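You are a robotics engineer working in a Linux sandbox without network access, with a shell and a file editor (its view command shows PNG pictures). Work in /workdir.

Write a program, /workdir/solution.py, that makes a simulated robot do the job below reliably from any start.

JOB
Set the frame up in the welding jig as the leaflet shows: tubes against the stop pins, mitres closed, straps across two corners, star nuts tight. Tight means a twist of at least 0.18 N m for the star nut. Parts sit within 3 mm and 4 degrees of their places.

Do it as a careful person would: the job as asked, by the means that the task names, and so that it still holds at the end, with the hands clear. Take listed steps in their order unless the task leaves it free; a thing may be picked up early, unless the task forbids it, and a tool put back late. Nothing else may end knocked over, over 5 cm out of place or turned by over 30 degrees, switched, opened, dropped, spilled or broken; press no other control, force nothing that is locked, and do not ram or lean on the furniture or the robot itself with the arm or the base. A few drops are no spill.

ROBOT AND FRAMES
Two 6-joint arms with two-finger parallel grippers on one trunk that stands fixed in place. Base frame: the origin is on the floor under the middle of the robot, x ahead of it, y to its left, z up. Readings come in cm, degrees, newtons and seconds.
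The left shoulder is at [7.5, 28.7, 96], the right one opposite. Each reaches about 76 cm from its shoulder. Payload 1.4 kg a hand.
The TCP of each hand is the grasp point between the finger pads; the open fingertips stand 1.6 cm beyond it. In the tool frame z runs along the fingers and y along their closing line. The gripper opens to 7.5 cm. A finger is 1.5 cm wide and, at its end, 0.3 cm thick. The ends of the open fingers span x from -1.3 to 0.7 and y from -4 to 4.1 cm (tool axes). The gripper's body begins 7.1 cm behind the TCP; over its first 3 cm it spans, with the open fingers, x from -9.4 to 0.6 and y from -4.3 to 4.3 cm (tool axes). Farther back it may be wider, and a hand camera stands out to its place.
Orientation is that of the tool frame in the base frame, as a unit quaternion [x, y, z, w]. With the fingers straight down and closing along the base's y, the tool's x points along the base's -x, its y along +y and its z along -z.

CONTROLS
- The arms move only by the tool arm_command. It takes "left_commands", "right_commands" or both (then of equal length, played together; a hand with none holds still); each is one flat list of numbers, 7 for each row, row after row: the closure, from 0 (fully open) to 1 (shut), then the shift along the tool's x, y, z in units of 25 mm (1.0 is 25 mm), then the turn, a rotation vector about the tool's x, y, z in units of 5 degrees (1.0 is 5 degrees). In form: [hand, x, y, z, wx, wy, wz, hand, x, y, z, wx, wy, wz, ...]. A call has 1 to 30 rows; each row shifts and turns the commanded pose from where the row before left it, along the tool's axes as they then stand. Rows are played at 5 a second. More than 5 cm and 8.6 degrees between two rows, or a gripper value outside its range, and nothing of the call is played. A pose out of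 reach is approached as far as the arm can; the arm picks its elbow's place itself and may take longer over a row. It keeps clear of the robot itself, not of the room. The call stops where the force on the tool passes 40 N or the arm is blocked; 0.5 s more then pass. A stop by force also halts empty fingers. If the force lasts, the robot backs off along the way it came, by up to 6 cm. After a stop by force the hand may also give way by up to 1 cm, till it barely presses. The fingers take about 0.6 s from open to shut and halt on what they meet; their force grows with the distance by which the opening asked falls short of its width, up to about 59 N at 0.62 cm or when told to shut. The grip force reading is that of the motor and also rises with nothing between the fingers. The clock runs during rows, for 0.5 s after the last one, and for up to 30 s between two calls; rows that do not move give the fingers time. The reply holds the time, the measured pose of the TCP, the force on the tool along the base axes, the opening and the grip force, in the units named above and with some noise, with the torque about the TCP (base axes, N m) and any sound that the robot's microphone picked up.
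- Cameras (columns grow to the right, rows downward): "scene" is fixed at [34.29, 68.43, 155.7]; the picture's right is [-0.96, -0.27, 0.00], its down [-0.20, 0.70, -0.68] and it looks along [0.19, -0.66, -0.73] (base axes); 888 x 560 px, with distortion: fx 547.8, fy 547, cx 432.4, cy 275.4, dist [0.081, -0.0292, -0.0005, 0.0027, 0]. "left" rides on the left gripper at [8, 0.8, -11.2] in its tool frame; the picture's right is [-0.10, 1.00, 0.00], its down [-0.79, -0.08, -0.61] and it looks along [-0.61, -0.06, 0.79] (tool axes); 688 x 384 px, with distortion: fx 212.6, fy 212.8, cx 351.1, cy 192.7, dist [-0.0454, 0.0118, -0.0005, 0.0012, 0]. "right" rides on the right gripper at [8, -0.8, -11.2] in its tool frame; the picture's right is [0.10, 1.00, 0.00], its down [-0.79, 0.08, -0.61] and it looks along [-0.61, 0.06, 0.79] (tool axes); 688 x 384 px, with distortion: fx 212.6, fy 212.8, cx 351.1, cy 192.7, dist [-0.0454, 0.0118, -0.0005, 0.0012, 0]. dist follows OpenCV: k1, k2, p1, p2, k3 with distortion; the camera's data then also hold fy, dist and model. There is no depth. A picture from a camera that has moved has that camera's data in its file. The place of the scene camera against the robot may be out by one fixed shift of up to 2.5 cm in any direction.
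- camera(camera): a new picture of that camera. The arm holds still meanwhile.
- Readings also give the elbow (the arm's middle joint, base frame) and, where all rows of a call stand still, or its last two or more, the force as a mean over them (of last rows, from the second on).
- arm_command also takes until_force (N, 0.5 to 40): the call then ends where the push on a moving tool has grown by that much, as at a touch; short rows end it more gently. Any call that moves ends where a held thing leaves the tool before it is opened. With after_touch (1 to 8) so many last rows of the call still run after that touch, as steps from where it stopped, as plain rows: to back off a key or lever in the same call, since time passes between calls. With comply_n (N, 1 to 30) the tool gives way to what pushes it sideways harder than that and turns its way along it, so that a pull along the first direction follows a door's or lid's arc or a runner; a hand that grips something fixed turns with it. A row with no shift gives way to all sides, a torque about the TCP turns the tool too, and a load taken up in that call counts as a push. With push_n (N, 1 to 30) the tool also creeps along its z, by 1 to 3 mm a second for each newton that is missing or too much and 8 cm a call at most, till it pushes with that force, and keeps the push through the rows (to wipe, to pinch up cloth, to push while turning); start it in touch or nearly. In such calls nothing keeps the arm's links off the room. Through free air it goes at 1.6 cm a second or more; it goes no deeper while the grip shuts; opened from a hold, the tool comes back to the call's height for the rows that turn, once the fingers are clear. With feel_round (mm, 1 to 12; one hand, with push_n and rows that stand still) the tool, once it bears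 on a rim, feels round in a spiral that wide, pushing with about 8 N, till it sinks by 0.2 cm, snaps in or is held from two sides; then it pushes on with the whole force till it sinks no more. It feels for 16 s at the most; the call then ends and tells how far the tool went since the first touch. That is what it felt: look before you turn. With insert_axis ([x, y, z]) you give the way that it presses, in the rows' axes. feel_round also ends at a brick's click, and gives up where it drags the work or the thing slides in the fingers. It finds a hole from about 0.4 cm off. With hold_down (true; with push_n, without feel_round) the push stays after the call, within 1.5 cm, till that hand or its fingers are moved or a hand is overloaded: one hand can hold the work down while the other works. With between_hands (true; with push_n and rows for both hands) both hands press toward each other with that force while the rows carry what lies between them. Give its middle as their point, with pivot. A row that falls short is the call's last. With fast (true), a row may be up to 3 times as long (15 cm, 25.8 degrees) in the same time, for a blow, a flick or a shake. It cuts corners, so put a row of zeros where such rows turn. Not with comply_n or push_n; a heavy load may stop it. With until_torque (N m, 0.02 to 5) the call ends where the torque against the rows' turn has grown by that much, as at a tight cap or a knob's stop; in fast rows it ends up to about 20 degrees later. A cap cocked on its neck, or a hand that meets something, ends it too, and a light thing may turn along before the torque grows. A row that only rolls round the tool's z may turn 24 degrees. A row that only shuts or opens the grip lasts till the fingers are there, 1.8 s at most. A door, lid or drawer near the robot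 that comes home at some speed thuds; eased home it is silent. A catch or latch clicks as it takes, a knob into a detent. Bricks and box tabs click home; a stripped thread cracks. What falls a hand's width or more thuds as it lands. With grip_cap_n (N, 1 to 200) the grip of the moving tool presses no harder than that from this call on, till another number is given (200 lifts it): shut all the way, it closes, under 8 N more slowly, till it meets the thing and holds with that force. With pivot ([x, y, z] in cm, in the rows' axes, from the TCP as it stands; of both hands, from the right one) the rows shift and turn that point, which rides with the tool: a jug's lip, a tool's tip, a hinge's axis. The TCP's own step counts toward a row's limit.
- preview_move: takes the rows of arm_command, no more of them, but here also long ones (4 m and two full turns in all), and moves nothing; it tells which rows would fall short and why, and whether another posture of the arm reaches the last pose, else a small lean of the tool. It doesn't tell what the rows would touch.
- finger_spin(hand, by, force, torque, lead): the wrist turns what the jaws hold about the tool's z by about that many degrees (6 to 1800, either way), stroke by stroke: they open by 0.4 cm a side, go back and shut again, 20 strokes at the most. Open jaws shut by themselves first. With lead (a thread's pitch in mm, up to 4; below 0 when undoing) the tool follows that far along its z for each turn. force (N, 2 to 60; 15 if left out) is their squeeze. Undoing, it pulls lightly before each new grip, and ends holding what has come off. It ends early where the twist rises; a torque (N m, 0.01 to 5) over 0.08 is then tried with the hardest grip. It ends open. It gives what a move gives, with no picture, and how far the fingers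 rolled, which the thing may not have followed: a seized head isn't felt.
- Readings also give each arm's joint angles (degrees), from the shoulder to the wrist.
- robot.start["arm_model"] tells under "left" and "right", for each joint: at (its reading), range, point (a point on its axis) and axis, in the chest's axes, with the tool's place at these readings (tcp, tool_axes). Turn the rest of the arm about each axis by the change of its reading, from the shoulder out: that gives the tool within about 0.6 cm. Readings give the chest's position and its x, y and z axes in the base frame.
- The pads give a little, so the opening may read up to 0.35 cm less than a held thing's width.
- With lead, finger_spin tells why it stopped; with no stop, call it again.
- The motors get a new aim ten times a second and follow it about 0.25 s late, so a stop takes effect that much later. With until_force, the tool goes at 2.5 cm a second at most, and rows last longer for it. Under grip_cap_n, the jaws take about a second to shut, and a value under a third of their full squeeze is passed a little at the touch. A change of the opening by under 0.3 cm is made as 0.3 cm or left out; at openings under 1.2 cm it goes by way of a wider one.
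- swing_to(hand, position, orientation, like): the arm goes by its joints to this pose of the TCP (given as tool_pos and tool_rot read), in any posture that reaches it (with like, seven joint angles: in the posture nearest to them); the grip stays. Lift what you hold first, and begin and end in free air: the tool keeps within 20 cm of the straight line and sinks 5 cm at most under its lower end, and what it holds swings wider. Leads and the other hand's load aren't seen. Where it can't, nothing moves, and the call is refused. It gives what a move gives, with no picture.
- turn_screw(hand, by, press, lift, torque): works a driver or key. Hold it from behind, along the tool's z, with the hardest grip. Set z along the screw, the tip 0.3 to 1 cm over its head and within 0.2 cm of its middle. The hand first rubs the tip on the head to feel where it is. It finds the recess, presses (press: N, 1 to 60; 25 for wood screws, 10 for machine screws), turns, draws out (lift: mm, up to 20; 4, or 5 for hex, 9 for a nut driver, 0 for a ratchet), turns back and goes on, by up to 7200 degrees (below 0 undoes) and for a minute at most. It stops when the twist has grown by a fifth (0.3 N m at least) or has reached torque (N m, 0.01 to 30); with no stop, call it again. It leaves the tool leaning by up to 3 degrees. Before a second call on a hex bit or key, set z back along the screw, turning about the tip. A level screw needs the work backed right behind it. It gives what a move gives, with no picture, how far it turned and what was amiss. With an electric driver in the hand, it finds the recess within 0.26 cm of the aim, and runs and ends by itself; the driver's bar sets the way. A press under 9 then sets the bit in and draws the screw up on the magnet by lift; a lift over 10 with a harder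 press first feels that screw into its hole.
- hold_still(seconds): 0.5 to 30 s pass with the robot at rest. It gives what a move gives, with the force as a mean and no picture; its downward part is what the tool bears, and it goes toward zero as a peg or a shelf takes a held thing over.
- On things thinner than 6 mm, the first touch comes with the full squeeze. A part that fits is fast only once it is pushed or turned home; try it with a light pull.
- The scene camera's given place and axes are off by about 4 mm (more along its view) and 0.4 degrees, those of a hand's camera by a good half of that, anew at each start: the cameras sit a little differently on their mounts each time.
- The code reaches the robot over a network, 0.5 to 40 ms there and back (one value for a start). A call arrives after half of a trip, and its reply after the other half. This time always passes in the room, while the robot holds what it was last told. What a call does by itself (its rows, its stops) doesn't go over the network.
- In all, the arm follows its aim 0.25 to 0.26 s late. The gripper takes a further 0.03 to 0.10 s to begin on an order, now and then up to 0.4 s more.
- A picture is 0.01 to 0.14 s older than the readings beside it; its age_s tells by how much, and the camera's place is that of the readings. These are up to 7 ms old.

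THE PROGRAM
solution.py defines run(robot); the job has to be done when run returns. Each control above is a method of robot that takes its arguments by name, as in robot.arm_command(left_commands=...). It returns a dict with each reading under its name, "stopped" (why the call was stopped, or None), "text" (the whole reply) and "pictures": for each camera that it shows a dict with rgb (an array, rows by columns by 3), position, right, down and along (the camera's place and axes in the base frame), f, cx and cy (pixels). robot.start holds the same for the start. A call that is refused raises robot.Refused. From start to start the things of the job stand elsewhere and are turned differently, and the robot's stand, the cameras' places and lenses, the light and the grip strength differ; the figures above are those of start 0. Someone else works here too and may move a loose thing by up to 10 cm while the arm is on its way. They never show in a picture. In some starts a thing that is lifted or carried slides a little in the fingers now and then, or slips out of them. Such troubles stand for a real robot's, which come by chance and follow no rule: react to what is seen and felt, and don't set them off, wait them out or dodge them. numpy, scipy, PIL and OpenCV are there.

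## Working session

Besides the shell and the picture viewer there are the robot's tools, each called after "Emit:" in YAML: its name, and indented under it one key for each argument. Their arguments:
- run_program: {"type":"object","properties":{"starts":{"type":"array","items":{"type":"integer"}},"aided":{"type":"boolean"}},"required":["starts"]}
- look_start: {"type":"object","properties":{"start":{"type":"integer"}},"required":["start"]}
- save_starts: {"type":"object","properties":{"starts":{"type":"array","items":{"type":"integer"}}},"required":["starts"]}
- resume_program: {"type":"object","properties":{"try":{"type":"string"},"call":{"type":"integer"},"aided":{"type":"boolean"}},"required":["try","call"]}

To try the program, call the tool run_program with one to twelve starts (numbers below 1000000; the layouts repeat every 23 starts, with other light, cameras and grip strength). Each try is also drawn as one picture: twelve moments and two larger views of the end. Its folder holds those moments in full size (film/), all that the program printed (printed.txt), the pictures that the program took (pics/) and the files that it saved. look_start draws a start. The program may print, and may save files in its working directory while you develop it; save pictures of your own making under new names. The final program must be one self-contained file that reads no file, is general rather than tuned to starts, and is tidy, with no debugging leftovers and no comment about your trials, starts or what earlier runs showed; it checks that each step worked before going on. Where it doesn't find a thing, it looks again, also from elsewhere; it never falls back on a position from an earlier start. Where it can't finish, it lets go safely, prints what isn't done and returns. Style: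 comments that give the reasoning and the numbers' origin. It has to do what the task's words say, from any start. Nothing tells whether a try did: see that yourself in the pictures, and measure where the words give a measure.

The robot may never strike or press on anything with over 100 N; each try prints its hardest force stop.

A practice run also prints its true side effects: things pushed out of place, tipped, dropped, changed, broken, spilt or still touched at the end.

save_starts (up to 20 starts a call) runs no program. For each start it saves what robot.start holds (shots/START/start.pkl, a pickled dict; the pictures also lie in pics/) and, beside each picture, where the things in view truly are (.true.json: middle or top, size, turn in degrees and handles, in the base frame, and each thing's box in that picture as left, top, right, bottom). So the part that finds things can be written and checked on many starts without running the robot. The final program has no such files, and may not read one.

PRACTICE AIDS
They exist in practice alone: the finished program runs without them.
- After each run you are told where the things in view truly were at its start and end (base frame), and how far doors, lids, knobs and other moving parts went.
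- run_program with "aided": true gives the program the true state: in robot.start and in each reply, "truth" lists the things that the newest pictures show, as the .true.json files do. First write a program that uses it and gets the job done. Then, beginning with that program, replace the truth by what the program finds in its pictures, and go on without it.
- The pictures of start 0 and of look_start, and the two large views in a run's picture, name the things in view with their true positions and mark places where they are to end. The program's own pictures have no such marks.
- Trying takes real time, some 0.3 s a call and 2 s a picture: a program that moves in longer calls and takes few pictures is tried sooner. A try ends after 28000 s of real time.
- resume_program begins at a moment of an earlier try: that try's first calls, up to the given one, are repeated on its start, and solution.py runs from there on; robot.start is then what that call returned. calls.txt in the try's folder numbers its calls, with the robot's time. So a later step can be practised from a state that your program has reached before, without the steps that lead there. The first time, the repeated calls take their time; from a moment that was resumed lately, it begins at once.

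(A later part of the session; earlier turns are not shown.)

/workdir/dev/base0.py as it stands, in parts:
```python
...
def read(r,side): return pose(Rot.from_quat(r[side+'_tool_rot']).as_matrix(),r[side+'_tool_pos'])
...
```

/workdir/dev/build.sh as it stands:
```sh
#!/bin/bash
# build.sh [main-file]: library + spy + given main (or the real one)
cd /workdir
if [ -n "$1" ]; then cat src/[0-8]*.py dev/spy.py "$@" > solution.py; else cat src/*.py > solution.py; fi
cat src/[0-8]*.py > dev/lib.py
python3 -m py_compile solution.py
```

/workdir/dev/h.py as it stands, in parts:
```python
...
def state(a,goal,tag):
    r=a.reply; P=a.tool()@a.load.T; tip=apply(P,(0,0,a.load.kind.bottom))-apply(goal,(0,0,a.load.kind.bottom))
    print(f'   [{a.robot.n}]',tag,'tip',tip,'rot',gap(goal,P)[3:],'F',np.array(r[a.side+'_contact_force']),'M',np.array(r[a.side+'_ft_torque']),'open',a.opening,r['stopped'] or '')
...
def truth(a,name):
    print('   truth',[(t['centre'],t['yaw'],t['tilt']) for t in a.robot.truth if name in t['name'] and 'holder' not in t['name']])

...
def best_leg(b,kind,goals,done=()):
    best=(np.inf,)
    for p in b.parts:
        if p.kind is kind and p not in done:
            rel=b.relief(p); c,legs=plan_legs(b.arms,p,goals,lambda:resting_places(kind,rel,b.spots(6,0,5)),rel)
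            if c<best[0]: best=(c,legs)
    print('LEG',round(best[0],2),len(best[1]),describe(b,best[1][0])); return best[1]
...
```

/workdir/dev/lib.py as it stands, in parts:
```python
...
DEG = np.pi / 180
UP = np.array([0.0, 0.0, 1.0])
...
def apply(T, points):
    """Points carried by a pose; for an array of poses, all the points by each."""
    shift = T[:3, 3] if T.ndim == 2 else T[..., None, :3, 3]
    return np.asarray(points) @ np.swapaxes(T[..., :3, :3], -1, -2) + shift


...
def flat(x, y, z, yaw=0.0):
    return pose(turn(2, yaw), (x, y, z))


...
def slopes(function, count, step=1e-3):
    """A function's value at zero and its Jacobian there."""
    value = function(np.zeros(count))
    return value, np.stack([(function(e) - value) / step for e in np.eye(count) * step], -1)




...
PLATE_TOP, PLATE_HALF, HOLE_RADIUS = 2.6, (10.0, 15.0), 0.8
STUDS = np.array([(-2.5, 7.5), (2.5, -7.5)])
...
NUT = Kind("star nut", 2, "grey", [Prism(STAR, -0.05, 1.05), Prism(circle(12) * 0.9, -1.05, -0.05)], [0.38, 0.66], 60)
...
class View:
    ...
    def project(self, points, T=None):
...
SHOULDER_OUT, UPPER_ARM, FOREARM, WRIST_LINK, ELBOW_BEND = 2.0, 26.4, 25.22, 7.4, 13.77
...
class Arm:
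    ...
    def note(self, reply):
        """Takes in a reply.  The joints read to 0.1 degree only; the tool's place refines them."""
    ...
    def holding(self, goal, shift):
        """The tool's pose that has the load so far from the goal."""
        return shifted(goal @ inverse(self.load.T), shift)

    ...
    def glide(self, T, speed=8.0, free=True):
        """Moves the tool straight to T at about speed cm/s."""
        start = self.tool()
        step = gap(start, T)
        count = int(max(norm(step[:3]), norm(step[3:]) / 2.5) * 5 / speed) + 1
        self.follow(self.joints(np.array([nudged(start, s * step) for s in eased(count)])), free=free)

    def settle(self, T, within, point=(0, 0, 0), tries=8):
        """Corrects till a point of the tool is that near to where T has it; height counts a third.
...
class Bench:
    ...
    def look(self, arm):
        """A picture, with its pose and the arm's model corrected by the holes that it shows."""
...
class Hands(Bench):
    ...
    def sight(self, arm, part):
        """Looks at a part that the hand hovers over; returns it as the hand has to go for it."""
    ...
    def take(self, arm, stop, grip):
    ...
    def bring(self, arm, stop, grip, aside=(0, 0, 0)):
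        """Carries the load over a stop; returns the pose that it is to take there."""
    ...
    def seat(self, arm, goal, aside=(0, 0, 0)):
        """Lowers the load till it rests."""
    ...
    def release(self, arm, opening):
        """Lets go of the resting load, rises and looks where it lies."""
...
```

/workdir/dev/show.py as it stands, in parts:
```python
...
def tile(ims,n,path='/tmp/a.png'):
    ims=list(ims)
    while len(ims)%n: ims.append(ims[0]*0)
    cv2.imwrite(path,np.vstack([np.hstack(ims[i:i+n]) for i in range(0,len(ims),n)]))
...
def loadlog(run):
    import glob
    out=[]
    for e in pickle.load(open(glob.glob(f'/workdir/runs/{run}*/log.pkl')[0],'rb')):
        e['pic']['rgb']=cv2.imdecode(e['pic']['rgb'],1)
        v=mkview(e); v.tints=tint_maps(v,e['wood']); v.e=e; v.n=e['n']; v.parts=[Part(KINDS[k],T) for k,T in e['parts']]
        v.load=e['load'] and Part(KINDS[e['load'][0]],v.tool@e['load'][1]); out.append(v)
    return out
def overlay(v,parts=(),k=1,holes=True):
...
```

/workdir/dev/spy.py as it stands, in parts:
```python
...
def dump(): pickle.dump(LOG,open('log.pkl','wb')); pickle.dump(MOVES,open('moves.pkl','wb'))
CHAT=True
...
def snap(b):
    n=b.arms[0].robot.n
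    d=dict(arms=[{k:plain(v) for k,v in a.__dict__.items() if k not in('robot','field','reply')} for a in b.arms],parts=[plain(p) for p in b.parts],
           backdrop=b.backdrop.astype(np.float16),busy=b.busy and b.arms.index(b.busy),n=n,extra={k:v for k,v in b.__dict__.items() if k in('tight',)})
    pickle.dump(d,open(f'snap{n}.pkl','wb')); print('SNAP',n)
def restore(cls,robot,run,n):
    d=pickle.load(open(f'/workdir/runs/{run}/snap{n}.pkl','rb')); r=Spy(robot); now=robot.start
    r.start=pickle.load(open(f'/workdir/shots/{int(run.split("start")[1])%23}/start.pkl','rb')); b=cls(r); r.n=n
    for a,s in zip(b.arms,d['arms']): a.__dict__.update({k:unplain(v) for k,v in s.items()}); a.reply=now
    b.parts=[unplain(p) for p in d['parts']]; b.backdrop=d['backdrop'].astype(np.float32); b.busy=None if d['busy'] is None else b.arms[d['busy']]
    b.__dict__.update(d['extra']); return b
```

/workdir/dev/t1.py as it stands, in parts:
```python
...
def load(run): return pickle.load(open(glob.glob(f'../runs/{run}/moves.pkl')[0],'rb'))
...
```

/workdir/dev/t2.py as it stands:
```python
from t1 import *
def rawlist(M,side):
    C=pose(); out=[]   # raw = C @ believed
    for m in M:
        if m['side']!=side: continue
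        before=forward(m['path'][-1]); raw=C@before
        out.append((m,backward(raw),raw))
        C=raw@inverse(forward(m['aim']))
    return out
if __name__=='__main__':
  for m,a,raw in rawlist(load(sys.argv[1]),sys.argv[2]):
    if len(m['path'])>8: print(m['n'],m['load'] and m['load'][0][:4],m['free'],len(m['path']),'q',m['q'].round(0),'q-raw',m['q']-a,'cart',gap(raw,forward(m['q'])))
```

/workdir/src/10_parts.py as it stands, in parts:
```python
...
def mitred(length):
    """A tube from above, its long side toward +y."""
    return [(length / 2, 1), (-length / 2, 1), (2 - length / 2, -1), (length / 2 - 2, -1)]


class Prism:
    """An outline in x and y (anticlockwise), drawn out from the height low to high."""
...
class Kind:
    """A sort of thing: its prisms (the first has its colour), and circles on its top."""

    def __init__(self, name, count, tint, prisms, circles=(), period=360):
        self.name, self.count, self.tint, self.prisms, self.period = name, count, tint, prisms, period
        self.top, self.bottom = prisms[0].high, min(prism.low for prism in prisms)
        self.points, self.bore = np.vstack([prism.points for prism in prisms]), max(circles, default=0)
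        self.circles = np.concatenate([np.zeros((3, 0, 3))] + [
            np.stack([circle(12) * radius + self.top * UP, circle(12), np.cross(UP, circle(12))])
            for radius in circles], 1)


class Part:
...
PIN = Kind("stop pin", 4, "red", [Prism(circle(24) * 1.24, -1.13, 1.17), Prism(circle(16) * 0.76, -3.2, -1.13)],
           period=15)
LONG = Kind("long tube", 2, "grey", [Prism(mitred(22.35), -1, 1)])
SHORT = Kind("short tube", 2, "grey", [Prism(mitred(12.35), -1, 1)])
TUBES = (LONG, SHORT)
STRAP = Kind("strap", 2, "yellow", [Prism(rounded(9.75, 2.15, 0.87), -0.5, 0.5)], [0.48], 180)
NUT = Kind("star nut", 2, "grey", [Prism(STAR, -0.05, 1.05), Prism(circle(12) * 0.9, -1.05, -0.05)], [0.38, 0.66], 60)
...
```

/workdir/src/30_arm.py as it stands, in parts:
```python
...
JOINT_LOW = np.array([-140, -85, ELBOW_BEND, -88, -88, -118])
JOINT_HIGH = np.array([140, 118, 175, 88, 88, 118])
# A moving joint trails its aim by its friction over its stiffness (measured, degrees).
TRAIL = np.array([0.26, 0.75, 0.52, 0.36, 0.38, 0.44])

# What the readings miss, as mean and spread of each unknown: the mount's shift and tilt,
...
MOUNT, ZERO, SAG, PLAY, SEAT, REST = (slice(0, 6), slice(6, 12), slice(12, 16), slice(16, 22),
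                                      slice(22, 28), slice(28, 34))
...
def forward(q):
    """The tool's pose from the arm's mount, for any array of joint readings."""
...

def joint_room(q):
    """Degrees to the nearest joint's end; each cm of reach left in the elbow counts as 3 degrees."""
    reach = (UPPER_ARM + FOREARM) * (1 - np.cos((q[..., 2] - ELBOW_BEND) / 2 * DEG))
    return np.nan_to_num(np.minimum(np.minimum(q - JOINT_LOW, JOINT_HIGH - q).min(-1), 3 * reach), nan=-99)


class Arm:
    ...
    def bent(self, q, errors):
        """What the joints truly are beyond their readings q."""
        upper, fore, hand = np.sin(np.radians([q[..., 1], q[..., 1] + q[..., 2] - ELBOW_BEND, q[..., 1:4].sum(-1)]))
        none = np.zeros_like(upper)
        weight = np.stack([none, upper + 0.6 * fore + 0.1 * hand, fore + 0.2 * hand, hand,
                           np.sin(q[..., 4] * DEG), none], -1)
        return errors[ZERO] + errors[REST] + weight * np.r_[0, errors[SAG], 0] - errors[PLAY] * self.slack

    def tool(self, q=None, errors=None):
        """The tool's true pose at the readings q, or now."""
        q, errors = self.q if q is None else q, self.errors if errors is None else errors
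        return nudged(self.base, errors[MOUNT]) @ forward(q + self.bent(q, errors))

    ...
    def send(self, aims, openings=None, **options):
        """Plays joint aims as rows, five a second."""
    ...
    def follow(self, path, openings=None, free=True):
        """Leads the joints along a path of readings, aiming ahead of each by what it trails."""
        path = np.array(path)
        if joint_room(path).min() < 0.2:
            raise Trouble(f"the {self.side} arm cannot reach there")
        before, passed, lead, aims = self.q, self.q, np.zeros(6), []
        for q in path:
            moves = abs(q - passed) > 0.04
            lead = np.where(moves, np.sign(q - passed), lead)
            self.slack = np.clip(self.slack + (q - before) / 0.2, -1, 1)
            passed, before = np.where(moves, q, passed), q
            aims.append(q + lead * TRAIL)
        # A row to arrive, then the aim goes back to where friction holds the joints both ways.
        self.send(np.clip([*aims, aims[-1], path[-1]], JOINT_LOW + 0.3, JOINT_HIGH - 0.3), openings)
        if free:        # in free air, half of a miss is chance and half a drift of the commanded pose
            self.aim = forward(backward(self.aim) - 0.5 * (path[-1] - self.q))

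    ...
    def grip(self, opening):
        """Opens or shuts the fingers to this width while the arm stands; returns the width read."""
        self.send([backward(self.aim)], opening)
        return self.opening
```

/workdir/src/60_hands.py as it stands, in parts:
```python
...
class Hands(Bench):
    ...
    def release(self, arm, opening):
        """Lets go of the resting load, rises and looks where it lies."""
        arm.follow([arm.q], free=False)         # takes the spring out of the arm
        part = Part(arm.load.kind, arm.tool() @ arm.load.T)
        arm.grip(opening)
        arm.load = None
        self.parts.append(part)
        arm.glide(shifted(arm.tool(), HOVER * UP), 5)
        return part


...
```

```bash
cd /workdir/dev; cat >> t3.py <<'E'
print('TRAILFIT')
for j in range(6):
    out=[]
    for r,e in zip(info,res):
        m=r[7]; d=m['path'][-1]-m['q0'] if len(m['path'])<9 else m['path'][-1]-m['path'][-6]
        q=r[3]; up,fo,ha=np.sin(np.radians([q[1],q[1]+q[2]-ELBOW_BEND,q[1:4].sum()]))
        w=[0,up+.6*fo+.1*ha,fo+.2*ha,ha,0,0][j]
        if abs(d[j])>0.3: out.append((w,-e[j]*np.sign(d[j]),np.sign(d[j])))
    out=np.array(out); o=out[np.argsort(out[:,0])]
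    print(j,[ (c[:,0].mean().round(2),c[:,1].mean().round(2),c[:,1].std().round(2),len(c)) for c in np.array_split(o,5 if j in(1,2,3) else 1)])
E
python3 t3.py | sed -n '/TRAILFIT/,$p' | sed 's/np.float64//g'
```

```text
TRAILFIT
0 [((0.0), (0.06), (0.12), 145)]
1 [((0.51), (-0.13), (0.19), 75), ((0.75), (-0.0), (0.17), 75), ((1.01), (0.09), (0.17), 75), ((1.24), (0.16), (0.21), 75), ((1.38), (0.14), (0.27), 74)]
2 [((0.98), (0.05), (0.31), 80), ((1.03), (0.01), (0.27), 80), ((1.06), (0.01), (0.32), 80), ((1.09), (0.06), (0.28), 79), ((1.12), (0.16), (0.3), 79)]
3 [((0.16), (0.01), (0.23), 78), ((0.37), (0.06), (0.22), 78), ((0.55), (0.12), (0.23), 77), ((0.63), (0.18), (0.21), 77), ((0.73), (0.17), (0.23), 77)]
4 [((0.0), (0.07), (0.17), 127)]
5 [((0.0), (0.01), (0.14), 142)]
```

```bash
cd /workdir; python3 - <<'E'
import re
p='src/30_arm.py'; s=open(p).read()
s=s.replace('''# A moving joint trails its aim by its friction over its stiffness (measured, degrees).
TRAIL = np.array([0.26, 0.75, 0.52, 0.36, 0.38, 0.44])
''','''# A moving joint trails its aim by its friction over its stiffness (measured, degrees): so much
# when unburdened, and so much more under its full burden.
TRAIL, TRAIL_BURDENED = np.array([0.31, 0.47, 0.57, 0.33, 0.43, 0.44]), np.array([0, 0.35, 0, 0.25, 0, 0])
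YIELD = np.array([0.72, 0.72, 0.72, 5.7, 5.7, 5.7]) / 100       # degrees that a joint gives to 1 N cm (measured)
''')
s=s.replace('''def joint_room(q):''','''def burden(q):
    """The share of the arm's own weight that bears on each joint."""
    upper, fore, hand = np.sin(np.radians([q[..., 1], q[..., 1] + q[..., 2] - ELBOW_BEND, q[..., 1:4].sum(-1)]))
    none = np.zeros_like(upper)
    return np.stack([none, upper + 0.6 * fore + 0.1 * hand, fore + 0.2 * hand, hand, np.sin(q[..., 4] * DEG), none], -1)


def joint_room(q):''')
s=s.replace('''        upper, fore, hand = np.sin(np.radians([q[..., 1], q[..., 1] + q[..., 2] - ELBOW_BEND, q[..., 1:4].sum(-1)]))
        none = np.zeros_like(upper)
        weight = np.stack([none, upper + 0.6 * fore + 0.1 * hand, fore + 0.2 * hand, hand,
                           np.sin(q[..., 4] * DEG), none], -1)
        return errors[ZERO] + errors[REST] + weight * np.r_[0, errors[SAG], 0] - errors[PLAY] * self.slack
''','''        return errors[ZERO] + errors[REST] + burden(q) * np.r_[0, errors[SAG], 0] - errors[PLAY] * self.slack

    def droop(self, q):
        """How far the joints give under the load's weight."""
        if self.load is None:
            return np.zeros(6)
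        _, rise = slopes(lambda s: apply(forward(q + s), self.load.place)[2], 6)
        return -YIELD * self.load.kind.weight * rise / DEG
''')
s=s.replace('''            aims.append(q + lead * TRAIL)
        # A row to arrive, then the aim goes back to where friction holds the joints both ways.
        self.send(np.clip([*aims, aims[-1], path[-1]], JOINT_LOW + 0.3, JOINT_HIGH - 0.3), openings)
''','''            aims.append(q - self.droop(q) + lead * (TRAIL + TRAIL_BURDENED * abs(burden(q))))
        # A row to arrive, then the aim goes back to where friction holds the joints both ways.
        aims += [aims[-1], path[-1] - self.droop(path[-1])]
        self.send(np.clip(aims, JOINT_LOW + 0.3, JOINT_HIGH - 0.3), openings)
''')
open(p,'w').write(s)
p='src/10_parts.py'; s=open(p).read()
s=s.replace('''    """A sort of thing: its prisms (the first has its colour), and circles on its top."""

    def __init__(self, name, count, tint, prisms, circles=(), period=360):
        self.name, self.count, self.tint, self.prisms, self.period = name, count, tint, prisms, period
''','''    """A sort of thing: its prisms (the first has its colour), circles on its top, and its weight in N."""

    def __init__(self, name, count, tint, prisms, circles=(), period=360, weight=0.0):
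        self.name, self.count, self.tint, self.prisms, self.period = name, count, tint, prisms, period
        self.weight = weight
''')
s=s.replace("           period=15)","           period=15, weight=1.4)")
s=s.replace("[Prism(mitred(22.35), -1, 1)])","[Prism(mitred(22.35), -1, 1)], weight=2.7)")
s=s.replace("[Prism(mitred(12.35), -1, 1)])","[Prism(mitred(12.35), -1, 1)], weight=1.4)")
s=s.replace("[0.48], 180)","[0.48], 180, weight=1.5)")
open(p,'w').write(s)
p='src/60_hands.py'; s=open(p).read()
s=s.replace('''        arm.follow([arm.q], free=False)         # takes the spring out of the arm
        part = Part(arm.load.kind, arm.tool() @ arm.load.T)
        arm.grip(opening)
        arm.load = None
''','''        part, arm.load = Part(arm.load.kind, arm.tool() @ arm.load.T), None
        arm.follow([arm.q], free=False)         # takes the spring out of the arm
        arm.grip(opening)
''').replace("> 3.8:","> 1.8:")
open(p,'w').write(s)
E
dev/build.sh dev/h.py dev/g3.py && echo ok
```

```text
ok
```

Emit:
run_program:
  starts: [11]
  aided: true

```text
start 11: the program ran to its end; ended at 507 s after 310 calls; force stops 0; side effects: none; picture: runs/029_start11/film.png
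truly, at the start (base frame, cm): red stop pin middle [59.4, 9.4, 76.2], turned 171.0 degrees; red stop pin middle [62.9, 0.2, 76.2], turned -164.0 degrees; red stop pin middle [48.5, -5.7, 76.7], turned -90.0 degrees; red stop pin middle [58.2, -7.8, 76.2], turned -78.0 degrees; long mitred tube middle [59.6, 54.1, 75.0], turned 155.0 degrees; long mitred tube middle [45.4, 52.0, 75.0], turned -92.0 degrees; short mitred tube middle [30.9, 61.6, 75.0], turned 170.0 degrees; short mitred tube middle [35.6, 48.6, 75.0], turned -62.0 degrees; corner strap middle [30.0, 8.2, 74.5], turned 27.0 degrees; corner strap middle [40.9, 0.0, 74.5], turned -99.0 degrees; star nut middle [28.9, -6.3, 75.0], turned -148.0 degrees; star nut middle [42.0, -10.7, 75.0], turned 4.0 degrees; large gear wheel middle [42.5, -67.2, 74.8], turned -90.0 degrees; long gear shaft middle [51.5, -67.8, 78.3], turned -90.0 degrees
truly, at the end (base frame, cm): red stop pin middle [38.5, 38.0, 76.8], turned -173.0 degrees; red stop pin middle [33.5, 33.0, 76.8], turned -103.0 degrees; red stop pin middle [43.5, 38.0, 76.8], turned -77.0 degrees; red stop pin middle [33.5, 18.0, 76.8], turned -108.0 degrees; long mitred tube middle [46.2, 25.6, 77.6], turned 90.0 degrees; long mitred tube middle [35.8, 25.4, 77.6], turned -90.0 degrees; short mitred tube middle [41.1, 15.2, 77.6], turned 0.0 degrees; short mitred tube middle [41.1, 35.7, 77.6], turned -179.0 degrees; corner strap middle [38.5, 32.9, 79.1], turned -135.0 degrees; corner strap middle [43.5, 18.0, 79.1], turned 45.0 degrees; star nut middle [42.0, -10.7, 75.0], turned 4.0 degrees; stop pin holder middle [48.5, -3.1, 75.2], turned -90.0 degrees; large gear wheel middle [42.5, -67.2, 74.8], turned -90.0 degrees; welding jig leaflet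 middle [79.0, 25.3, 87.3], turned -92.0 degrees; long gear shaft middle [51.5, -67.8, 78.3], turned -90.0 degrees; large gear wheel middle [42.5, -76.7, 74.8], turned -90.0 degrees
 F [-0.1  0.4 -0.1] M [-0.01  0.05 -0.01] open 1.98 
   [258] slid tip [-0.07 -0.07 -0.02] rot [ 0.01 -0.03  0.01] F [-0.2 -0.6 -2.1] M [-0.03  0.04  0.01] open 1.98 
   slide [-0.05 -0.08 -0.01  0.   -0.07 -0.01] [ 0.06 -0.09  0.   -0.    0.04 -0.08] 0.72 25 [-0.01 -0.02  0.    0.    0.   -0.12]
   sight short tube [ 0.08 -0.09 -0.   -0.01  0.11 -0.06] -0.0 0.86 54
   truth [([46.2, 25.6, 77.6], 90.0, 0), ([35.8, 25.4, 77.6], -90.0, 0), ([41.1, 15.2, 77.6], 0.0, 0), ([41.1, 35.7, 77.6], -179.0, 0)]
SNAP 263
LEG 1.15 1 L strap p0 t0 [-10.96 -17.31   0.47] lean0 j16 r1.0 [-2.5  7.5  5.1] lean0 j49 r0.6
   sight strap [ 0.19  0.15 -0.    0.01 -0.02  0.18] -0.01 0.85 56
   at grip [-0.09  0.23 -0.01  0.44  0.34  0.09]
   gripped [ 0.02  0.11 -0.01  0.15  0.09  0.09] 2.16 51.5
   inspect [-0.09  0.02 -0.02  0.04 -0.3   0.12] 0.67 40 2.16
   inspect [-0.1  -0.   -0.03  0.01  0.11  0.13] 0.66 40 2.16
   [281] above tip [-0.02 -0.03  3.09] rot [-0.11  0.05  0.03] F [-0.6 -0.6 -1.1] M [ 0.    0.   -0.01] open 2.16 
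   [282] peck tip [-0.18 -0.01  1.81] rot [0.06 0.11 0.03] F [-0.6  0.2 -1.3] M [ 0.   -0.02  0.01] open 2.16 
   [283] seat tip [-0.1  -0.05  0.02] rot [-0.16 -0.17  0.08] F [-1.4 -0.3 -0.8] M [ 0.06 -0.07  0.04] open 2.16 
   slide [-0.07 -0.08  0.04 -0.19 -0.23  0.03] [-0.04 -0.02  0.01  0.01 -0.03 -0.12] 0.69 37 [0. 0. 0. 0. 0. 0.]
   sight strap [-0.04 -0.01  0.01  0.01 -0.02 -0.23] 0.01 0.81 61
   truth [([38.5, 32.9, 79.1], -135.0, 0), ([40.9, 0.0, 74.5], -99.0, 0)]
SNAP 288
LEG 1.15 1 L strap p0 t0 [ -0.14 -25.58   0.47] lean0 j17 r2.2 [ 2.5 -7.5  5.1] lean0 j36 r0.6
   sight strap [ 0.13  0.15 -0.   -0.03  0.    0.26] -0.03 0.85 64
   at grip [ 0.04 -0.12  0.13 -0.07 -0.04 -0.1 ]
   gripped [ 0.05 -0.09  0.11 -0.04 -0.03 -0.06] 2.19 51.7
   inspect [ 0.04 -0.03 -0.01 -0.03 -0.22 -0.5 ] 0.71 41 2.19
   inspect [0.02 0.01 0.01 0.   0.1  0.05] 0.65 42 2.19
   [303] above tip [-0.01  0.01  2.99] rot [-0.09  0.08 -0.02] F [-0.1 -0.4 -1.3] M [0.02 0.02 0.  ] open 2.19 
   [304] peck tip [-0.02 -0.05  1.91] rot [-0.07  0.14  0.09] F [-0.8 -0.1 -2.5] M [ 0.03  0.02 -0.03] open 2.19 
   [305] seat tip [-0.07 -0.05 -0.01] rot [ 0.16  0.13 -0.06] F [-1.6  0.5 -1. ] M [-0.01 -0.02 -0.03] open 2.19 
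   slide [-0.06 -0.03 -0.01  0.17  0.12 -0.07] [-0.04 -0.05  0.01  0.02 -0.02 -0.04] 0.57 39 [0. 0. 0. 0. 0. 0.]
   sight strap [-0.04 -0.04  0.01 -0.01 -0.01  0.06] 0.02 0.68 61
   truth [([38.5, 32.9, 79.1], -135.0, 0), ([43.5, 18.0, 79.1], 45.0, 0)]
SNAP 310
```

View /workdir/runs/029_start11/film.png

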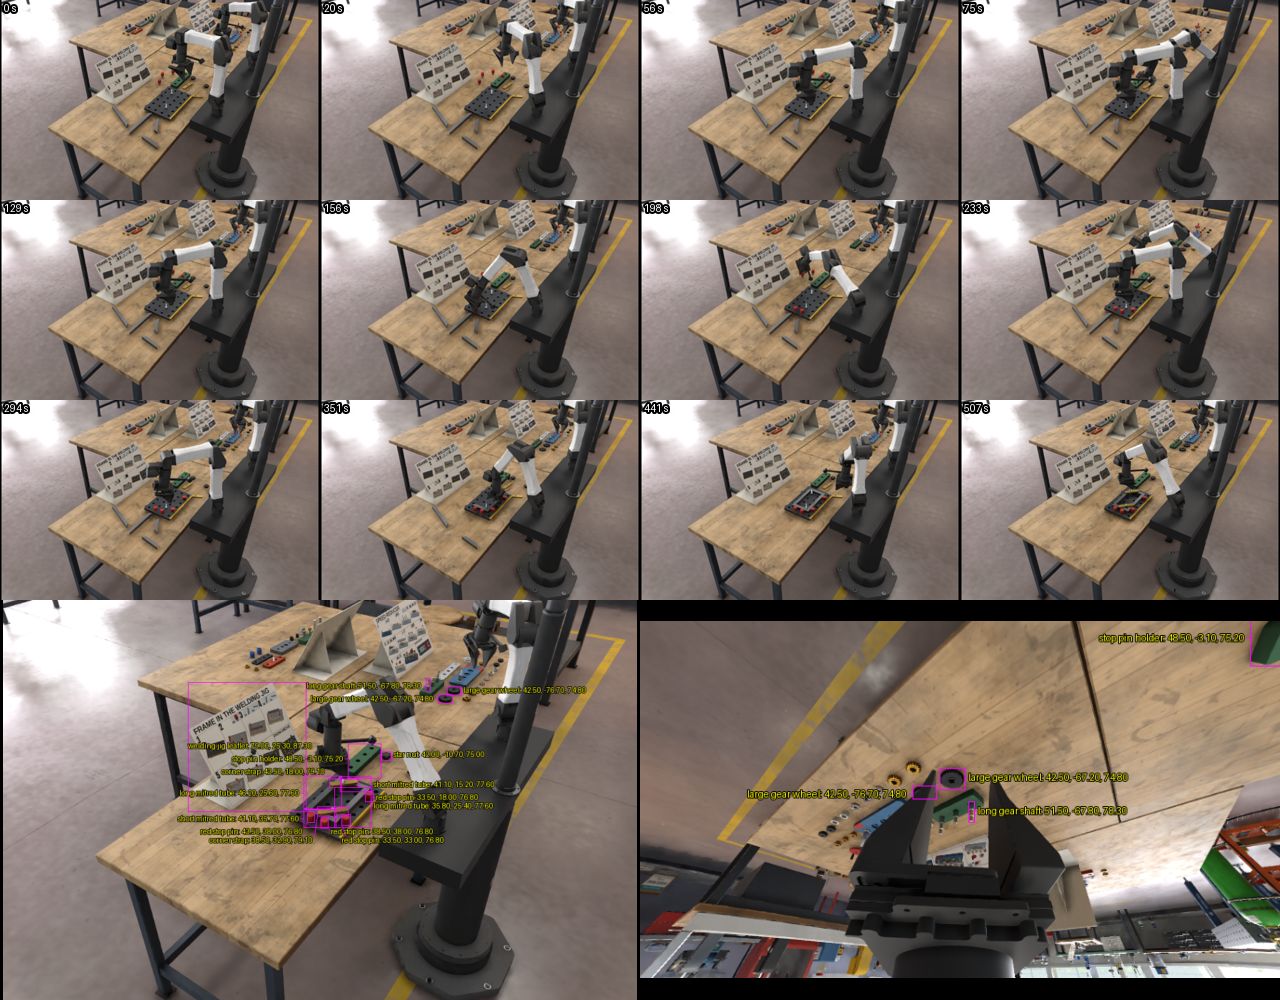

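```bash
cd /workdir; grep -v truth runs/029_start11/printed.txt | cut -c1-150 | head -130
```

```text
missing []
LEG 1.18 1 L stop pin p25 t0 [  7.48 -31.23   3.69] lean24 j11 r2.2 [ 2.5 12.5  3.8] lean25 j52 r2.2
   sight stop pin [-0.05 -0.04 -0.   -0.03 -0.09  0.  ] -0.11 0.8 51
   at grip [-0.07  0.12  0.02  0.21  0.38 -0.17]
   gripped [ 0.    0.14  0.04  0.15  0.29 -0.11] 2.4 51.2
   inspect [-0.13  0.01 -0.02 -0.03 -0.3   0.02] 0.5 41 2.4
   inspect [-0.13  0.01 -0.01 -0.05 -0.28  0.02] 0.44 41 2.4
   [63] above tip [ 0.02 -0.03  2.23] rot [-0.07 -0.14  0.02] F [ 1.7  0.4 -1. ] M [-0.02  0.06  0.  ] open 2.4 
   [64] peck tip [ 0.03 -0.02  1.18] rot [ 0.07 -0.02  0.02] F [ 0.5 -0.7 -0.9] M [ 0.01 -0.03 -0.01] open 2.4 
   [65] seat tip [0.1  0.06 0.04] rot [-0.02 -0.21  0.07] F [-0.6  0.  -1.1] M [ 0.01  0.   -0.01] open 2.4 
   sight stop pin [-0.02 -0.01 -0.   -0.02 -0.06 -0.  ] -0.0 0.77 51
SNAP 69
LEG 1.18 1 L stop pin p25 t0 [ 18.39 -16.11   3.3 ] lean24 j9 r2.2 [-2.5 12.5  3.8] lean25 j40 r1.4
   sight stop pin [ 0.13 -0.01 -0.01 -0.09 -0.07 -0.  ] -0.16 0.77 67
   at grip [-0.13 -0.05  0.02  0.    0.13 -0.  ]
   gripped [-0.07  0.01  0.17  0.01  0.08  0.07] 2.4 52.4
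   inspect [-0.03 -0.   -0.    0.07 -0.3  -0.03] 0.53 40 2.4
   inspect [-0.01  0.   -0.   -0.04 -0.02  0.02] 0.53 41 2.4
   [83] above tip [-0.06  0.    2.3 ] rot [-0.01  0.12  0.02] F [ 0.6 -1.3 -1.7] M [ 0.04 -0.02  0.02] open 2.4 
   [84] peck tip [0.1  0.1  1.13] rot [ 0.27 -0.45  0.1 ] F [-0.1  0.4 -1. ] M [0.02 0.01 0.01] open 2.4 
   [85] seat tip [ 0.15  0.07 -0.01] rot [ 0.21 -0.61 -0.14] F [-1.4 -0.8 -0.2] M [ 0.03  0.02 -0.02] open 2.4 
   sight stop pin [-0.04 -0.03 -0.   -0.02 -0.08 -0.  ] -0.0 0.82 51
SNAP 89
LEG 1.48 1 L stop pin p40 t0 [ 21.86 -25.36   3.22] lean40 j8 r2.2 [-7.5  7.5  3.8] lean40 j13 r2.2
   sight stop pin [ 0.08 -0.12  0.    0.07  0.01 -0.  ] 0.0 0.6 70
   at grip [ 0.1  -0.08  0.11 -0.22 -0.21  0.  ]
   gripped [ 0.18  0.04  0.15 -0.18 -0.28  0.05] 2.4 51.4
   inspect [-0.04 -0.    0.    0.02 -0.3  -0.01] 0.52 47 2.4
   inspect [-0.03  0.01 -0.   -0.03 -0.24  0.02] 0.52 46 2.4
   [104] above tip [0.04 0.01 2.37] rot [-0.04 -0.08 -0.02] F [-1.3  0.2 -0.8] M [ 0.01 -0.01 -0.01] open 2.4 
   [105] peck tip [0.14 0.11 1.15] rot [ 0.03 -0.31  0.24] F [-1.7  0.4 -1.3] M [-0.02 -0.04 -0.01] open 2.4 
   [106] seat tip [ 0.25  0.17 -0.01] rot [ 0.11 -0.55  0.28] F [-2.2 -1.3  5.1] M [-0.03  0.14  0.03] open 2.4 
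   sight stop pin [ 0.03 -0.   -0.01  0.05 -0.05  0.  ] -0.0 0.64 51
SNAP 110
LEG 1.27 1 R stop pin p30 t0 [ 17.15 -33.26   3.24] lean31 j12 r2.2 [-7.5 -7.5  3.8] lean30 j10 r2.2
   sight stop pin [-0.   -0.17 -0.    0.14  0.09  0.  ] -0.01 0.74 68
   at grip [-0.1   0.01  0.28 -0.15  0.01  0.03]
   gripped [-0.09  0.    0.27 -0.15 -0.01  0.02] 2.4 51.7
   inspect [-0.09  0.   -0.01 -0.01 -0.34  0.01] 0.64 43 2.4
   inspect [-0.09 -0.   -0.02  0.02 -0.25 -0.01] 0.52 43 2.4
   [129] above tip [ 0.02 -0.02  2.15] rot [ 0.09  0.02 -0.06] F [ 1.5  2.6 -0.8] M [-0.01  0.02  0.03] open 2.4 
   [130] peck tip [-0.    0.08  1.82] rot [ 0.3  -0.04 -0.08] F [ 0.6 -0.4 -1.5] M [ 0.   -0.01  0.  ] open 2.4 
   [132] above tip [-0.04 -0.05  2.26] rot [-0.21  0.16 -0.03] F [-1.  -1.  -1.4] M [0.02 0.01 0.02] open 2.4 
   [133] peck tip [-0.03 -0.    1.77] rot [0.12 0.07 0.09] F [-1.9 -2.5 -1.8] M [0.02 0.04 0.  ] open 2.4 
   [142] above tip [0.09 0.12 2.35] rot [ 0.13 -0.06  0.02] F [ 0.3  0.4 -0.9] M [-0.03 -0.01 -0.01] open 2.4 
   [143] peck tip [-0.04  0.08  1.68] rot [-0.07  0.06  0.13] F [ 0.6  0.5 -1.5] M [ 0.   -0.03  0.01] open 2.4 
   [148] above tip [ 0.08 -0.04  2.37] rot [-0.12  0.07 -0.05] F [ 0.4  0.6 -1.3] M [0.02 0.02 0.03] open 2.4 
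   [149] peck tip [0.16 0.12 1.95] rot [ 0.45 -0.21 -0.05] F [0.2 1.2 1.3] M [-0.02  0.05 -0.04] open 2.4 
   [153] above tip [0.09 0.16 2.46] rot [ 0.09  0.04 -0.08] F [ 0.2  0.6 -0.8] M [-0.01 -0.03  0.02] open 2.4 
   [154] peck tip [0.06 0.02 1.21] rot [ 0.16 -0.01 -0.02] F [ 0.5  2.6 -1.4] M [-0.02  0.02  0.02] open 2.4 
   [155] seat tip [0.04 0.01 0.  ] rot [ 0.13 -0.06 -0.06] F [-1.5 -2.4 -1.9] M [ 0.06  0.02 -0.01] open 2.4 
   sight stop pin [-0.04 -0.02 -0.    0.03 -0.07  0.  ] -0.0 0.78 51
SNAP 159
LEG 1.85 1 L short tube p0 t0 [-5.44 23.09  1.01] lean0 j39 r2.2 [ 0.   10.25  3.6 ] lean0 j43 r0.2
   sight short tube [-0.04  0.05  0.   -0.02 -0.02  0.04] 0.01 0.93 54
   at grip [-0.06 -0.14 -0.01 -0.27  0.13 -0.01]
   gripped [-0.01 -0.08  0.01 -0.12 -0.03  0.01] 1.98 52.3
   inspect [ 0.    0.   -0.01  0.01  0.17  0.06] 0.9 26 1.98
   inspect [ 0.02  0.   -0.02  0.02 -0.    0.12] 0.89 26 1.98
   [175] low tip [-0.15 -0.31  0.42] rot [-0.04  0.05 -0.3 ] F [-1.7 -0.5 -2.5] M [0.   0.   0.01] open 1.98 
   [176] seat tip [ 0.02 -0.36  0.04] rot [ 0.09 -0.1  -0.33] F [ 0.6  0.2 -0.7] M [ 0.    0.04 -0.03] open 1.98 
   slide [-0.03 -0.34  0.03  0.09 -0.   -0.23] [-0.04 -0.36  0.01 -0.   -0.02 -0.46] 0.86 27 [0. 0. 0. 0. 0. 0.]
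   [178] slid tip [ 0.24 -0.03  0.08] rot [-0.08 -0.28 -0.12] F [-1.   0.3 -1.2] M [ 0.03 -0.02  0.  ] open 1.98 
   [179] slid tip [ 0.06 -0.    0.01] rot [ 0.16 -0.06  0.24] F [ 0.  -1.1 -1.1] M [ 0.    0.   -0.01] open 1.98 
   slide [ 0.07 -0.03  0.01  0.17 -0.07  0.14] [ 0.06 -0.04  0.   -0.    0.   -0.03] 0.9 26 [-0.17  0.02  0.    0.    0.    0.09]
   sight short tube [ 0.1  -0.03  0.01 -0.   -0.02  0.25] 0.01 0.79 54
SNAP 184
LEG 1.0 1 L long tube p0 t0 [ 4.41 26.44  1.02] lean0 j26 r2.2 [-5.25  0.    3.6 ] lean0 j20 r1.0
   sight long tube [ 0.02 -0.1   0.01  0.   -0.01 -0.2 ] 0.05 0.94 88
   at grip [-0.03 -0.03 -0.1  -0.2   0.15 -0.05]
   gripped [ 0.03 -0.05 -0.09 -0.15  0.04 -0.1 ] 1.98 51.3
   inspect [-0.05 -0.   -0.01  0.    0.05  0.21] 0.64 30 1.98
   inspect [-0.04 -0.   -0.02  0.01  0.22  0.23] 0.61 30 1.98
   [198] low tip [ 0.14 -0.54  0.32] rot [-0.08  0.06  0.19] F [ 0.   0.2 -1.8] M [-0.12  0.    0.01] open 1.98 
   [199] seat tip [ 0.21 -0.56  0.07] rot [-0.14 -0.02  0.1 ] F [-0.5 -0.4 -0.2] M [ 0.17 -0.03  0.06] open 1.98 
   slide [ 0.15 -0.59  0.05 -0.14  0.07 -0.05] [ 0.17 -0.58  0.   -0.06 -0.   -0.2 ] 0.63 30 [0. 0. 0. 0. 0. 0.]
   [201] slid tip [ 0.18 -0.17  0.03] rot [-0.03 -0.28 -0.13] F [-1.3 -0.5 -3. ] M [-0.14  0.02 -0.03] open 1.98 
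   [202] slid tip [ 0.05 -0.01  0.03] rot [-0.1  -0.11  0.11] F [ 0.5 -1.1 -1.9] M [-0.12 -0.05  0.  ] open 1.98 
   slide [ 0.05 -0.03  0.03 -0.12 -0.11  0.06] [ 0.05 -0.03  0.   -0.07 -0.    0.06] 0.62 30 [-0.12  0.12  0.    0.    0.    0.09]
   sight long tube [ 0.02 -0.05  0.01 -0.08 -0.01  0.14] 0.01 0.9 89
SNAP 207
LEG 1.27 1 L long tube p30 t0 [18.58 28.62  1.  ] lean30 j9 r2.2 [5.25 0.   3.6 ] lean30 j21 r2.2
   sight long tube [ 0.03 -0.15  0.01  0.01  0.04 -0.21] 0.1 0.86 94
   at grip [ 0.01  0.14 -0.17  0.29 -0.09  0.1 ]
   gripped [-0.12  0.   -0.18 -0.04  0.03  0.15] 1.98 51.5
   inspect [-0.04  0.    0.01 -0.1   0.39 -0.21] 0.85 41 1.98
   inspect [-0.03 -0.01 -0.02 -0.06  0.35 -0.07] 0.81 41 1.98
   [220] low tip [ 0.37 -0.18  0.41] rot [-0.1  -0.16 -0.08] F [ 1.3  1.2 -3. ] M [0.15 0.03 0.02] open 1.98 
   [221] seat tip [ 0.29 -0.16  0.07] rot [-0.12  0.    0.03] F [-0.6  0.3 -2.1] M [0.14 0.01 0.04] open 1.98 
   slide [ 0.24 -0.19  0.07 -0.14  0.11  0.02] [ 0.24 -0.23  0.01 -0.02  0.01  0.03] 0.84 42 [0. 0. 0. 0. 0. 0.]
   [223] slid tip [ 0.22 -0.26 -0.02] rot [-0.12 -0.42 -0.32] F [-1.1  0.8 -0.8] M [0.19 0.01 0.  ] open 1.98 
   [224] slid tip [ 0.16 -0.   -0.  ] rot [-0.08 -0.3  -0.05] F [-0.9 -0.3 -1.9] M [ 0.12 -0.03 -0.01] open 1.98 
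   [225] slid tip [0.11 0.01 0.01] rot [-0.02 -0.6   0.13] F [ 0.9  0.4 -0.7] M [ 0.12  0.07 -0.01] open 1.98 
   [226] slid tip [-0.04  0.06 -0.01] rot [-0.06 -0.44 -0.03] F [ 0.5  0.4 -2.1] M [ 0.14 -0.01  0.01] open 1.98 
   slide [-0.08  0.04  0.   -0.07 -0.4  -0.04] [-0.09  0.11  0.01 -0.05 -0.   -0.11] 0.73 42 [-0.29  0.13  0.    0.    0.    0.19]
   [228] slid tip [-0.12  0.11  0.01] rot [-0.04  0.1   0.13] F [ 0.  -1.  -0.1] M [ 0.16 -0.01  0.  ] open 1.98 
   [229] slid tip [-0.06 -0.02  0.02] rot [-0.03 -0.13 -0.16] F [ 2.4  0.4 -0.3] M [0.15 0.02 0.  ] open 1.98 
   slide [-0.11  0.03 -0.04  0.02  0.02 -0.09] [-0.09 -0.05  0.    0.14  0.01  0.03] 0.76 41 [-0.21  0.05  0.    0.    0.    0.09]
   sight long tube [-0.07 -0.01  0.01  0.16  0.03  0.11] 0.01 0.92 94
SNAP 234
LEG 1.64 1 L short tube p0 t0 [-10.03  36.13   0.98] lean0 j3 r2.2 [  0.   -10.25   3.6 ] lean0 j41 r1.0
   sight short tube [ 0.12 -0.07  0.    0.   -0.01 -0.1 ] 0.01 0.95 54
   at grip [-0.08  0.04 -0.03 -0.19 -0.06  0.24]
   gripped [-0.04  0.   -0.01 -0.21 -0.04  0.16] 1.98 52.4
   inspect [-0.02  0.   -0.01  0.   -0.07  0.2 ] 0.62 25 1.98
   inspect [-0.01 -0.01 -0.01 -0.02  0.02  0.1 ] 0.74 25 1.98
   [247] low tip [-0.24 -0.2   0.4 ] rot [ 0.11  0.3  -0.08] F [-2.6  0.6 -0.6] M [0.03 0.01 0.04] open 1.98 
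   [248] seat tip [ 0.1  -0.4  -0.02] rot [-0.15 -0.31  0.02] F [-0.4  0.  -0.3] M [0.02 0.04 0.  ] open 1.98 
   slide [ 0.13 -0.42 -0.   -0.19 -0.38  0.03] [ 0.17 -0.43  0.   -0.   -0.02 -0.09] 0.69 25 [0. 0. 0. 0. 0. 0.]
   [250] slid tip [ 0.08 -0.24  0.02] rot [-0.32 -0.29 -0.06] F [-1.6 -0.4 -2.1] M [0.02 0.01 0.01] open 1.98 
   [251] slid tip [ 0.13 -0.02  0.02] rot [-0.23 -0.25 -0.17] F [-0.8  0.2 -1.1] M [-0.02  0.05  0.  ] open 1.98 
   [252] slid tip [0.   0.08 0.03] rot [-0.19 -0.11  0.3 ] F [-1.3  1.2 -0.7] M [0.   0.02 0.03] open 1.98 
   [253] slid tip [0.06 0.04 0.04] rot [-0.23 -0.26  0.08] F [ 0.1 -0.1  0.3] M [-0.02  0.1   0.01] open 1.98 
   slide [ 0.02  0.11  0.03 -0.14 -0.18  0.12] [-0.06  0.1  -0.   -0.    0.01 -0.01] 0.5 25 [-0.18  0.09  0.    0.    0.   -0.1 ]
   [255] slid tip [-0.03  0.12 -0.03] rot [-0.01 -0.03  0.02] F [-0.3  0.4 -0.9] M [ 0.    0.05 -0.04] open 1.98 
   [256] slid tip [-0.02  0.11 -0.02] rot [-0.01 -0.05  0.11] F [ 0.4 -0.2  0.2] M [-0.03  0.07  0.  ] open 1.98 
   [257] slid tip [-0.12 -0.01 -0.02] rot [ 0.02  0.04 -0.12] F [-0.1  0.4 -0.1] M [-0.01  0.05 -0.01] open 1.98 
   [258] slid tip [-0.07 -0.07 -0.02] rot [ 0.01 -0.03  0.01] F [-0.2 -0.6 -2.1] M [-0.03  0.04  0.01] open 1.98 
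   slide [-0.05 -0.08 -0.01  0.   -0.07 -0.01] [ 0.06 -0.09  0.   -0.    0.04 -0.08] 0.72 25 [-0.01 -0.02  0.    0.    0.   -0.12]
   sight short tube [ 0.08 -0.09 -0.   -0.01  0.11 -0.06] -0.0 0.86 54
SNAP 263
LEG 1.15 1 L strap p0 t0 [-10.96 -17.31   0.47] lean0 j16 r1.0 [-2.5  7.5  5.1] lean0 j49 r0.6
   sight strap [ 0.19  0.15 -0.    0.01 -0.02  0.18] -0.01 0.85 56
   at grip [-0.09  0.23 -0.01  0.44  0.34  0.09]
   gripped [ 0.02  0.11 -0.01  0.15  0.09  0.09] 2.16 51.5
   inspect [-0.09  0.02 -0.02  0.04 -0.3   0.12] 0.67 40 2.16
   inspect [-0.1  -0.   -0.03  0.01  0.11  0.13] 0.66 40 2.16
   [281] above tip [-0.02 -0.03  3.09] rot [-0.11  0.05  0.03] F [-0.6 -0.6 -1.1] M [ 0.    0.   -0.01] open 2.16 
   [282] peck tip [-0.18 -0.01  1.81] rot [0.06 0.11 0.03] F [-0.6  0.2 -1.3] M [ 0.   -0.02  0.01] open 2.16 
   [283] seat tip [-0.1  -0.05  0.02] rot [-0.16 -0.17  0.08] F [-1.4 -0.3 -0.8] M [ 0.06 -0.07  0.04] open 2.16 
```

```bash
cd /workdir; cat > dev/n1.py <<'E'
def rep(a,r,tag):
    print('  ',tag,round(r['clock'],1),' / '.join(l for l in r['text'].split('\n') if not l.startswith(('left_','right_','clock','chest','truth')))[:600])
def run(robot):
    global CHAT
    b=restore(Hands,robot,'029_start11',310); CHAT=False
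    try:
        G=flat(*STUDS[0],PLATE_TOP+4.05)
        for _ in range(3):
            legs=best_leg(b,NUT,[G]); leg=legs[0]; a=b.arms[leg[1]]
            b.take(a,leg[0],leg[2]); goal,op=b.bring(a,leg[3],leg[2])
            if len(legs)==1: break
            a.settle(a.holding(goal,2.6*UP),0.12); b.seat(a,goal); p=b.release(a,op); b.sight(a,p)
        snap(b)
        mouth=apply(a.load.T,NUT.bottom*UP)
        a.settle(a.holding(goal,2.1*UP),0.06,mouth); state(a,goal,'above'); b.look(a); truth(a,'nut')
        for h in (1.5,1.1,0.7):
            a.glide(a.holding(goal,h*UP),4,free=False); state(a,goal,f'aim {h}')
        b.look(a); truth(a,'nut'); snap(b)
        for by,lead in ((360,1.25),(720,1.25),(1800,1.25),(1800,1.25),(1800,1.25)):
            r=a.note(a.robot.finger_spin(hand=a.side,by=by,lead=lead,torque=0.4)); rep(a,r,'spin'); state(a,goal,'spun'); print(a.q); b.look(a); truth(a,'nut')
    finally: dump()
E
dev/build.sh dev/h.py dev/n1.py && echo ok
```

```text
ok
```

Emit:
resume_program:
  try: "029_start11"
  call: 310
  aided: true

```text
start 11: the program ran to its end; ended at 761 s after 32 calls; force stops 0; side effects: none; picture: runs/030_start11/film.png
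truly, at the start (base frame, cm): red stop pin middle [59.4, 9.4, 76.2], turned 171.0 degrees; red stop pin middle [62.9, 0.2, 76.2], turned -164.0 degrees; red stop pin middle [48.5, -5.7, 76.7], turned -90.0 degrees; red stop pin middle [58.2, -7.8, 76.2], turned -78.0 degrees; long mitred tube middle [59.6, 54.1, 75.0], turned 155.0 degrees; long mitred tube middle [45.4, 52.0, 75.0], turned -92.0 degrees; short mitred tube middle [30.9, 61.6, 75.0], turned 170.0 degrees; short mitred tube middle [35.6, 48.6, 75.0], turned -62.0 degrees; corner strap middle [30.0, 8.2, 74.5], turned 27.0 degrees; corner strap middle [40.9, 0.0, 74.5], turned -99.0 degrees; star nut middle [28.9, -6.3, 75.0], turned -148.0 degrees; star nut middle [42.0, -10.7, 75.0], turned 4.0 degrees; large gear wheel middle [42.5, -67.2, 74.8], turned -90.0 degrees; long gear shaft middle [51.5, -67.8, 78.3], turned -90.0 degrees
truly, at the end (base frame, cm): red stop pin middle [38.5, 38.0, 76.8], turned -169.0 degrees; red stop pin middle [33.5, 33.0, 76.8], turned -101.0 degrees; red stop pin middle [43.5, 38.0, 76.8], turned -78.0 degrees; red stop pin middle [33.5, 18.0, 76.8], turned -108.0 degrees; long mitred tube middle [46.2, 25.6, 77.6], turned 90.0 degrees; long mitred tube middle [35.8, 25.4, 77.6], turned -90.0 degrees; short mitred tube middle [41.1, 15.2, 77.6], turned 0.0 degrees; short mitred tube middle [40.9, 35.8, 77.6], turned -179.0 degrees; corner strap middle [38.5, 32.9, 79.1], turned -125.0 degrees; corner strap middle [43.5, 18.0, 79.1], turned 45.0 degrees; star nut middle [38.5, 33.0, 81.0], turned 19.0 degrees; star nut middle [42.0, -10.7, 75.0], turned 4.0 degrees; large gear wheel middle [42.5, -67.2, 74.8], turned -90.0 degrees; long gear shaft middle [51.5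, -67.8, 78.3], turned -90.0 degrees; welding jig leaflet middle [79.0, 25.3, 87.3], turned -92.0 degrees; stop pin holder middle [48.5, -3.1, 75.2], turned -90.0 degrees
 r1.4
   sight star nut [ 0.18  0.07 -0.01 -0.04  0.08 -0.18] -0.05 0.67 60
   at grip [ 0.08 -0.14  0.11 -0.08 -0.06 -0.02]
   gripped [ 0.09 -0.15  0.11 -0.13 -0.09 -0.04] 3.72 52.4
   inspect [ 0.08 -0.    0.06 -0.    0.2  -0.08] 0.5 51 3.72
   inspect [0.05 0.   0.07 0.   0.26 0.01] 0.57 51 3.69
SNAP 320
   [327] above tip [-0.09  0.02  2.09] rot [-0.16  0.16  0.02] F [-1.  -0.3  0.2] M [-0.04  0.02 -0.04] open 3.69 
   truth [([38.4, 33.0, 82.8], -180.0, 1), ([42.0, -10.7, 75.0], 4.0, 0)]
   [329] aim 1.5 tip [ 0.08 -0.05  1.6 ] rot [0.16 0.06 0.  ] F [ 0.   0.3 -0.3] M [0.   0.01 0.01] open 3.69 
   [330] aim 1.1 tip [ 0.07 -0.08  1.18] rot [-0.03  0.08  0.07] F [-0.2  0.9 -0.6] M [ 0.03 -0.02  0.05] open 3.69 
   [331] aim 0.7 tip [ 0.02 -0.06  0.81] rot [ 0.41 -0.1  -0.23] F [-1.6 -0.5 -1. ] M [ 0.04 -0.04 -0.04] open 3.69 
   truth [([38.5, 33.0, 81.5], -180.0, 1), ([42.0, -10.7, 75.0], 4.0, 0)]
SNAP 332
   spin 566.8 fingers rolled: 360.0 / strokes: 4
   [333] spun tip [0.08 0.14 0.18] rot [-0.71 -0.01  2.38] F [-0.6  0.2  0.4] M [-0.03 -0.03  0.05] open 5.7 
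[  5.99  28.3  106.1   43.7    1.31   3.1 ]
   truth [([38.5, 33.0, 81.3], -176.0, 0), ([42.0, -10.7, 75.0], 4.0, 0)]
   spin 633.5 fingers rolled: 720.0 / strokes: 6
   [335] spun tip [ 0.11  0.07 -0.88] rot [-1.26  0.17  4.07] F [ 0.1 -0.5 -1.1] M [-0.02 -0.03 -0.01] open 7.5 
[  6.41  29.76 106.68  41.8    1.69   1.8 ]
   truth [([38.5, 33.0, 81.0], -169.0, 0), ([42.0, -10.7, 75.0], 4.0, 0)]
   spin 665.7 fingers rolled: 100.0 / strokes: 2 / stopped: the grip shut on nothing
   [337] spun tip [ 0.33  1.35 -1.12] rot [-1.72  0.79 84.17] F [ 1.1  0.5 -1. ] M [-0.03 -0.16 -0.17] open 3.51 the grip shut on nothing
[ 16.2   25.1  114.89  37.89   1.5  -68.5 ]
   truth [([38.5, 33.0, 81.0], 117.0, 0), ([42.0, -10.7, 75.0], 4.0, 0)]
   spin 683.2 fingers rolled: 7.0 / strokes: 1 / stopped: the grip shut on nothing
   [339] spun tip [ 1.01  1.92 -1.37] rot [-2.27 -1.53 66.12] F [-1.   0.1  1.2] M [ 0.01  0.01 -0.1 ] open 2.16 the grip shut on nothing
[ 15.61  27.13 112.02  36.5    1.59 -51.1 ]
   truth [([38.5, 33.0, 81.0], 116.0, 0), ([42.0, -10.7, 75.0], 4.0, 0)]
   spin 761.3 fingers rolled: 153.0 / strokes: 5 / stopped: the grip shut on nothing
   [341] spun tip [ 1.46  2.45 -0.81] rot [-1.84 -3.19 67.19] F [-0.5 -0.7  0.9] M [-0.01  0.04  0.02] open 0.0 the grip shut on nothing
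[ 15.79  26.16 111.9   36.32   0.71 -51.9 ]
   truth [([38.5, 33.0, 81.0], 19.0, 0), ([42.0, -10.7, 75.0], 4.0, 0)]
```

```bash
cd /workdir/dev; cat > s5.py <<'E'
from show import *
import sys
L=loadlog(sys.argv[1]); ims=[]
idx=[int(x) for x in sys.argv[2:]] or range(len(L))
for i in idx:
    v=L[i]; c=v.project(apply(v.tool,np.array([[0,0,1.]])))[0]; im=overlay(v,[v.load] if v.load else [],3,False); u,w=int(c[0]*3),int(c[1]*3)
    im=im[max(w-200,0):max(w-200,0)+400,u-240:u+240].copy(); cv2.putText(im,str(v.n),(5,20),0,.6,(0,0,255),2); ims.append(im)
tile(ims,3); print([t for t in L[-1].e['truth'] if 'nut' in t['name']])
E
python3 s5.py 030_start11 0 1 2 3 4 5 6 7 8
```

```text
[{'name': 'star nut', 'centre': [38.5, 33.0, 81.0], 'size': [3.8, 3.8, 2.1], 'yaw': 19.0, 'tilt': 0, 'foot_top_z': [79.9, 82.0]}, {'name': 'star nut', 'centre': [42.0, -10.7, 75.0], 'size': [3.8, 3.8, 2.1], 'yaw': 4.0, 'tilt': 0, 'foot_top_z': [74.0, 76.1]}]
```

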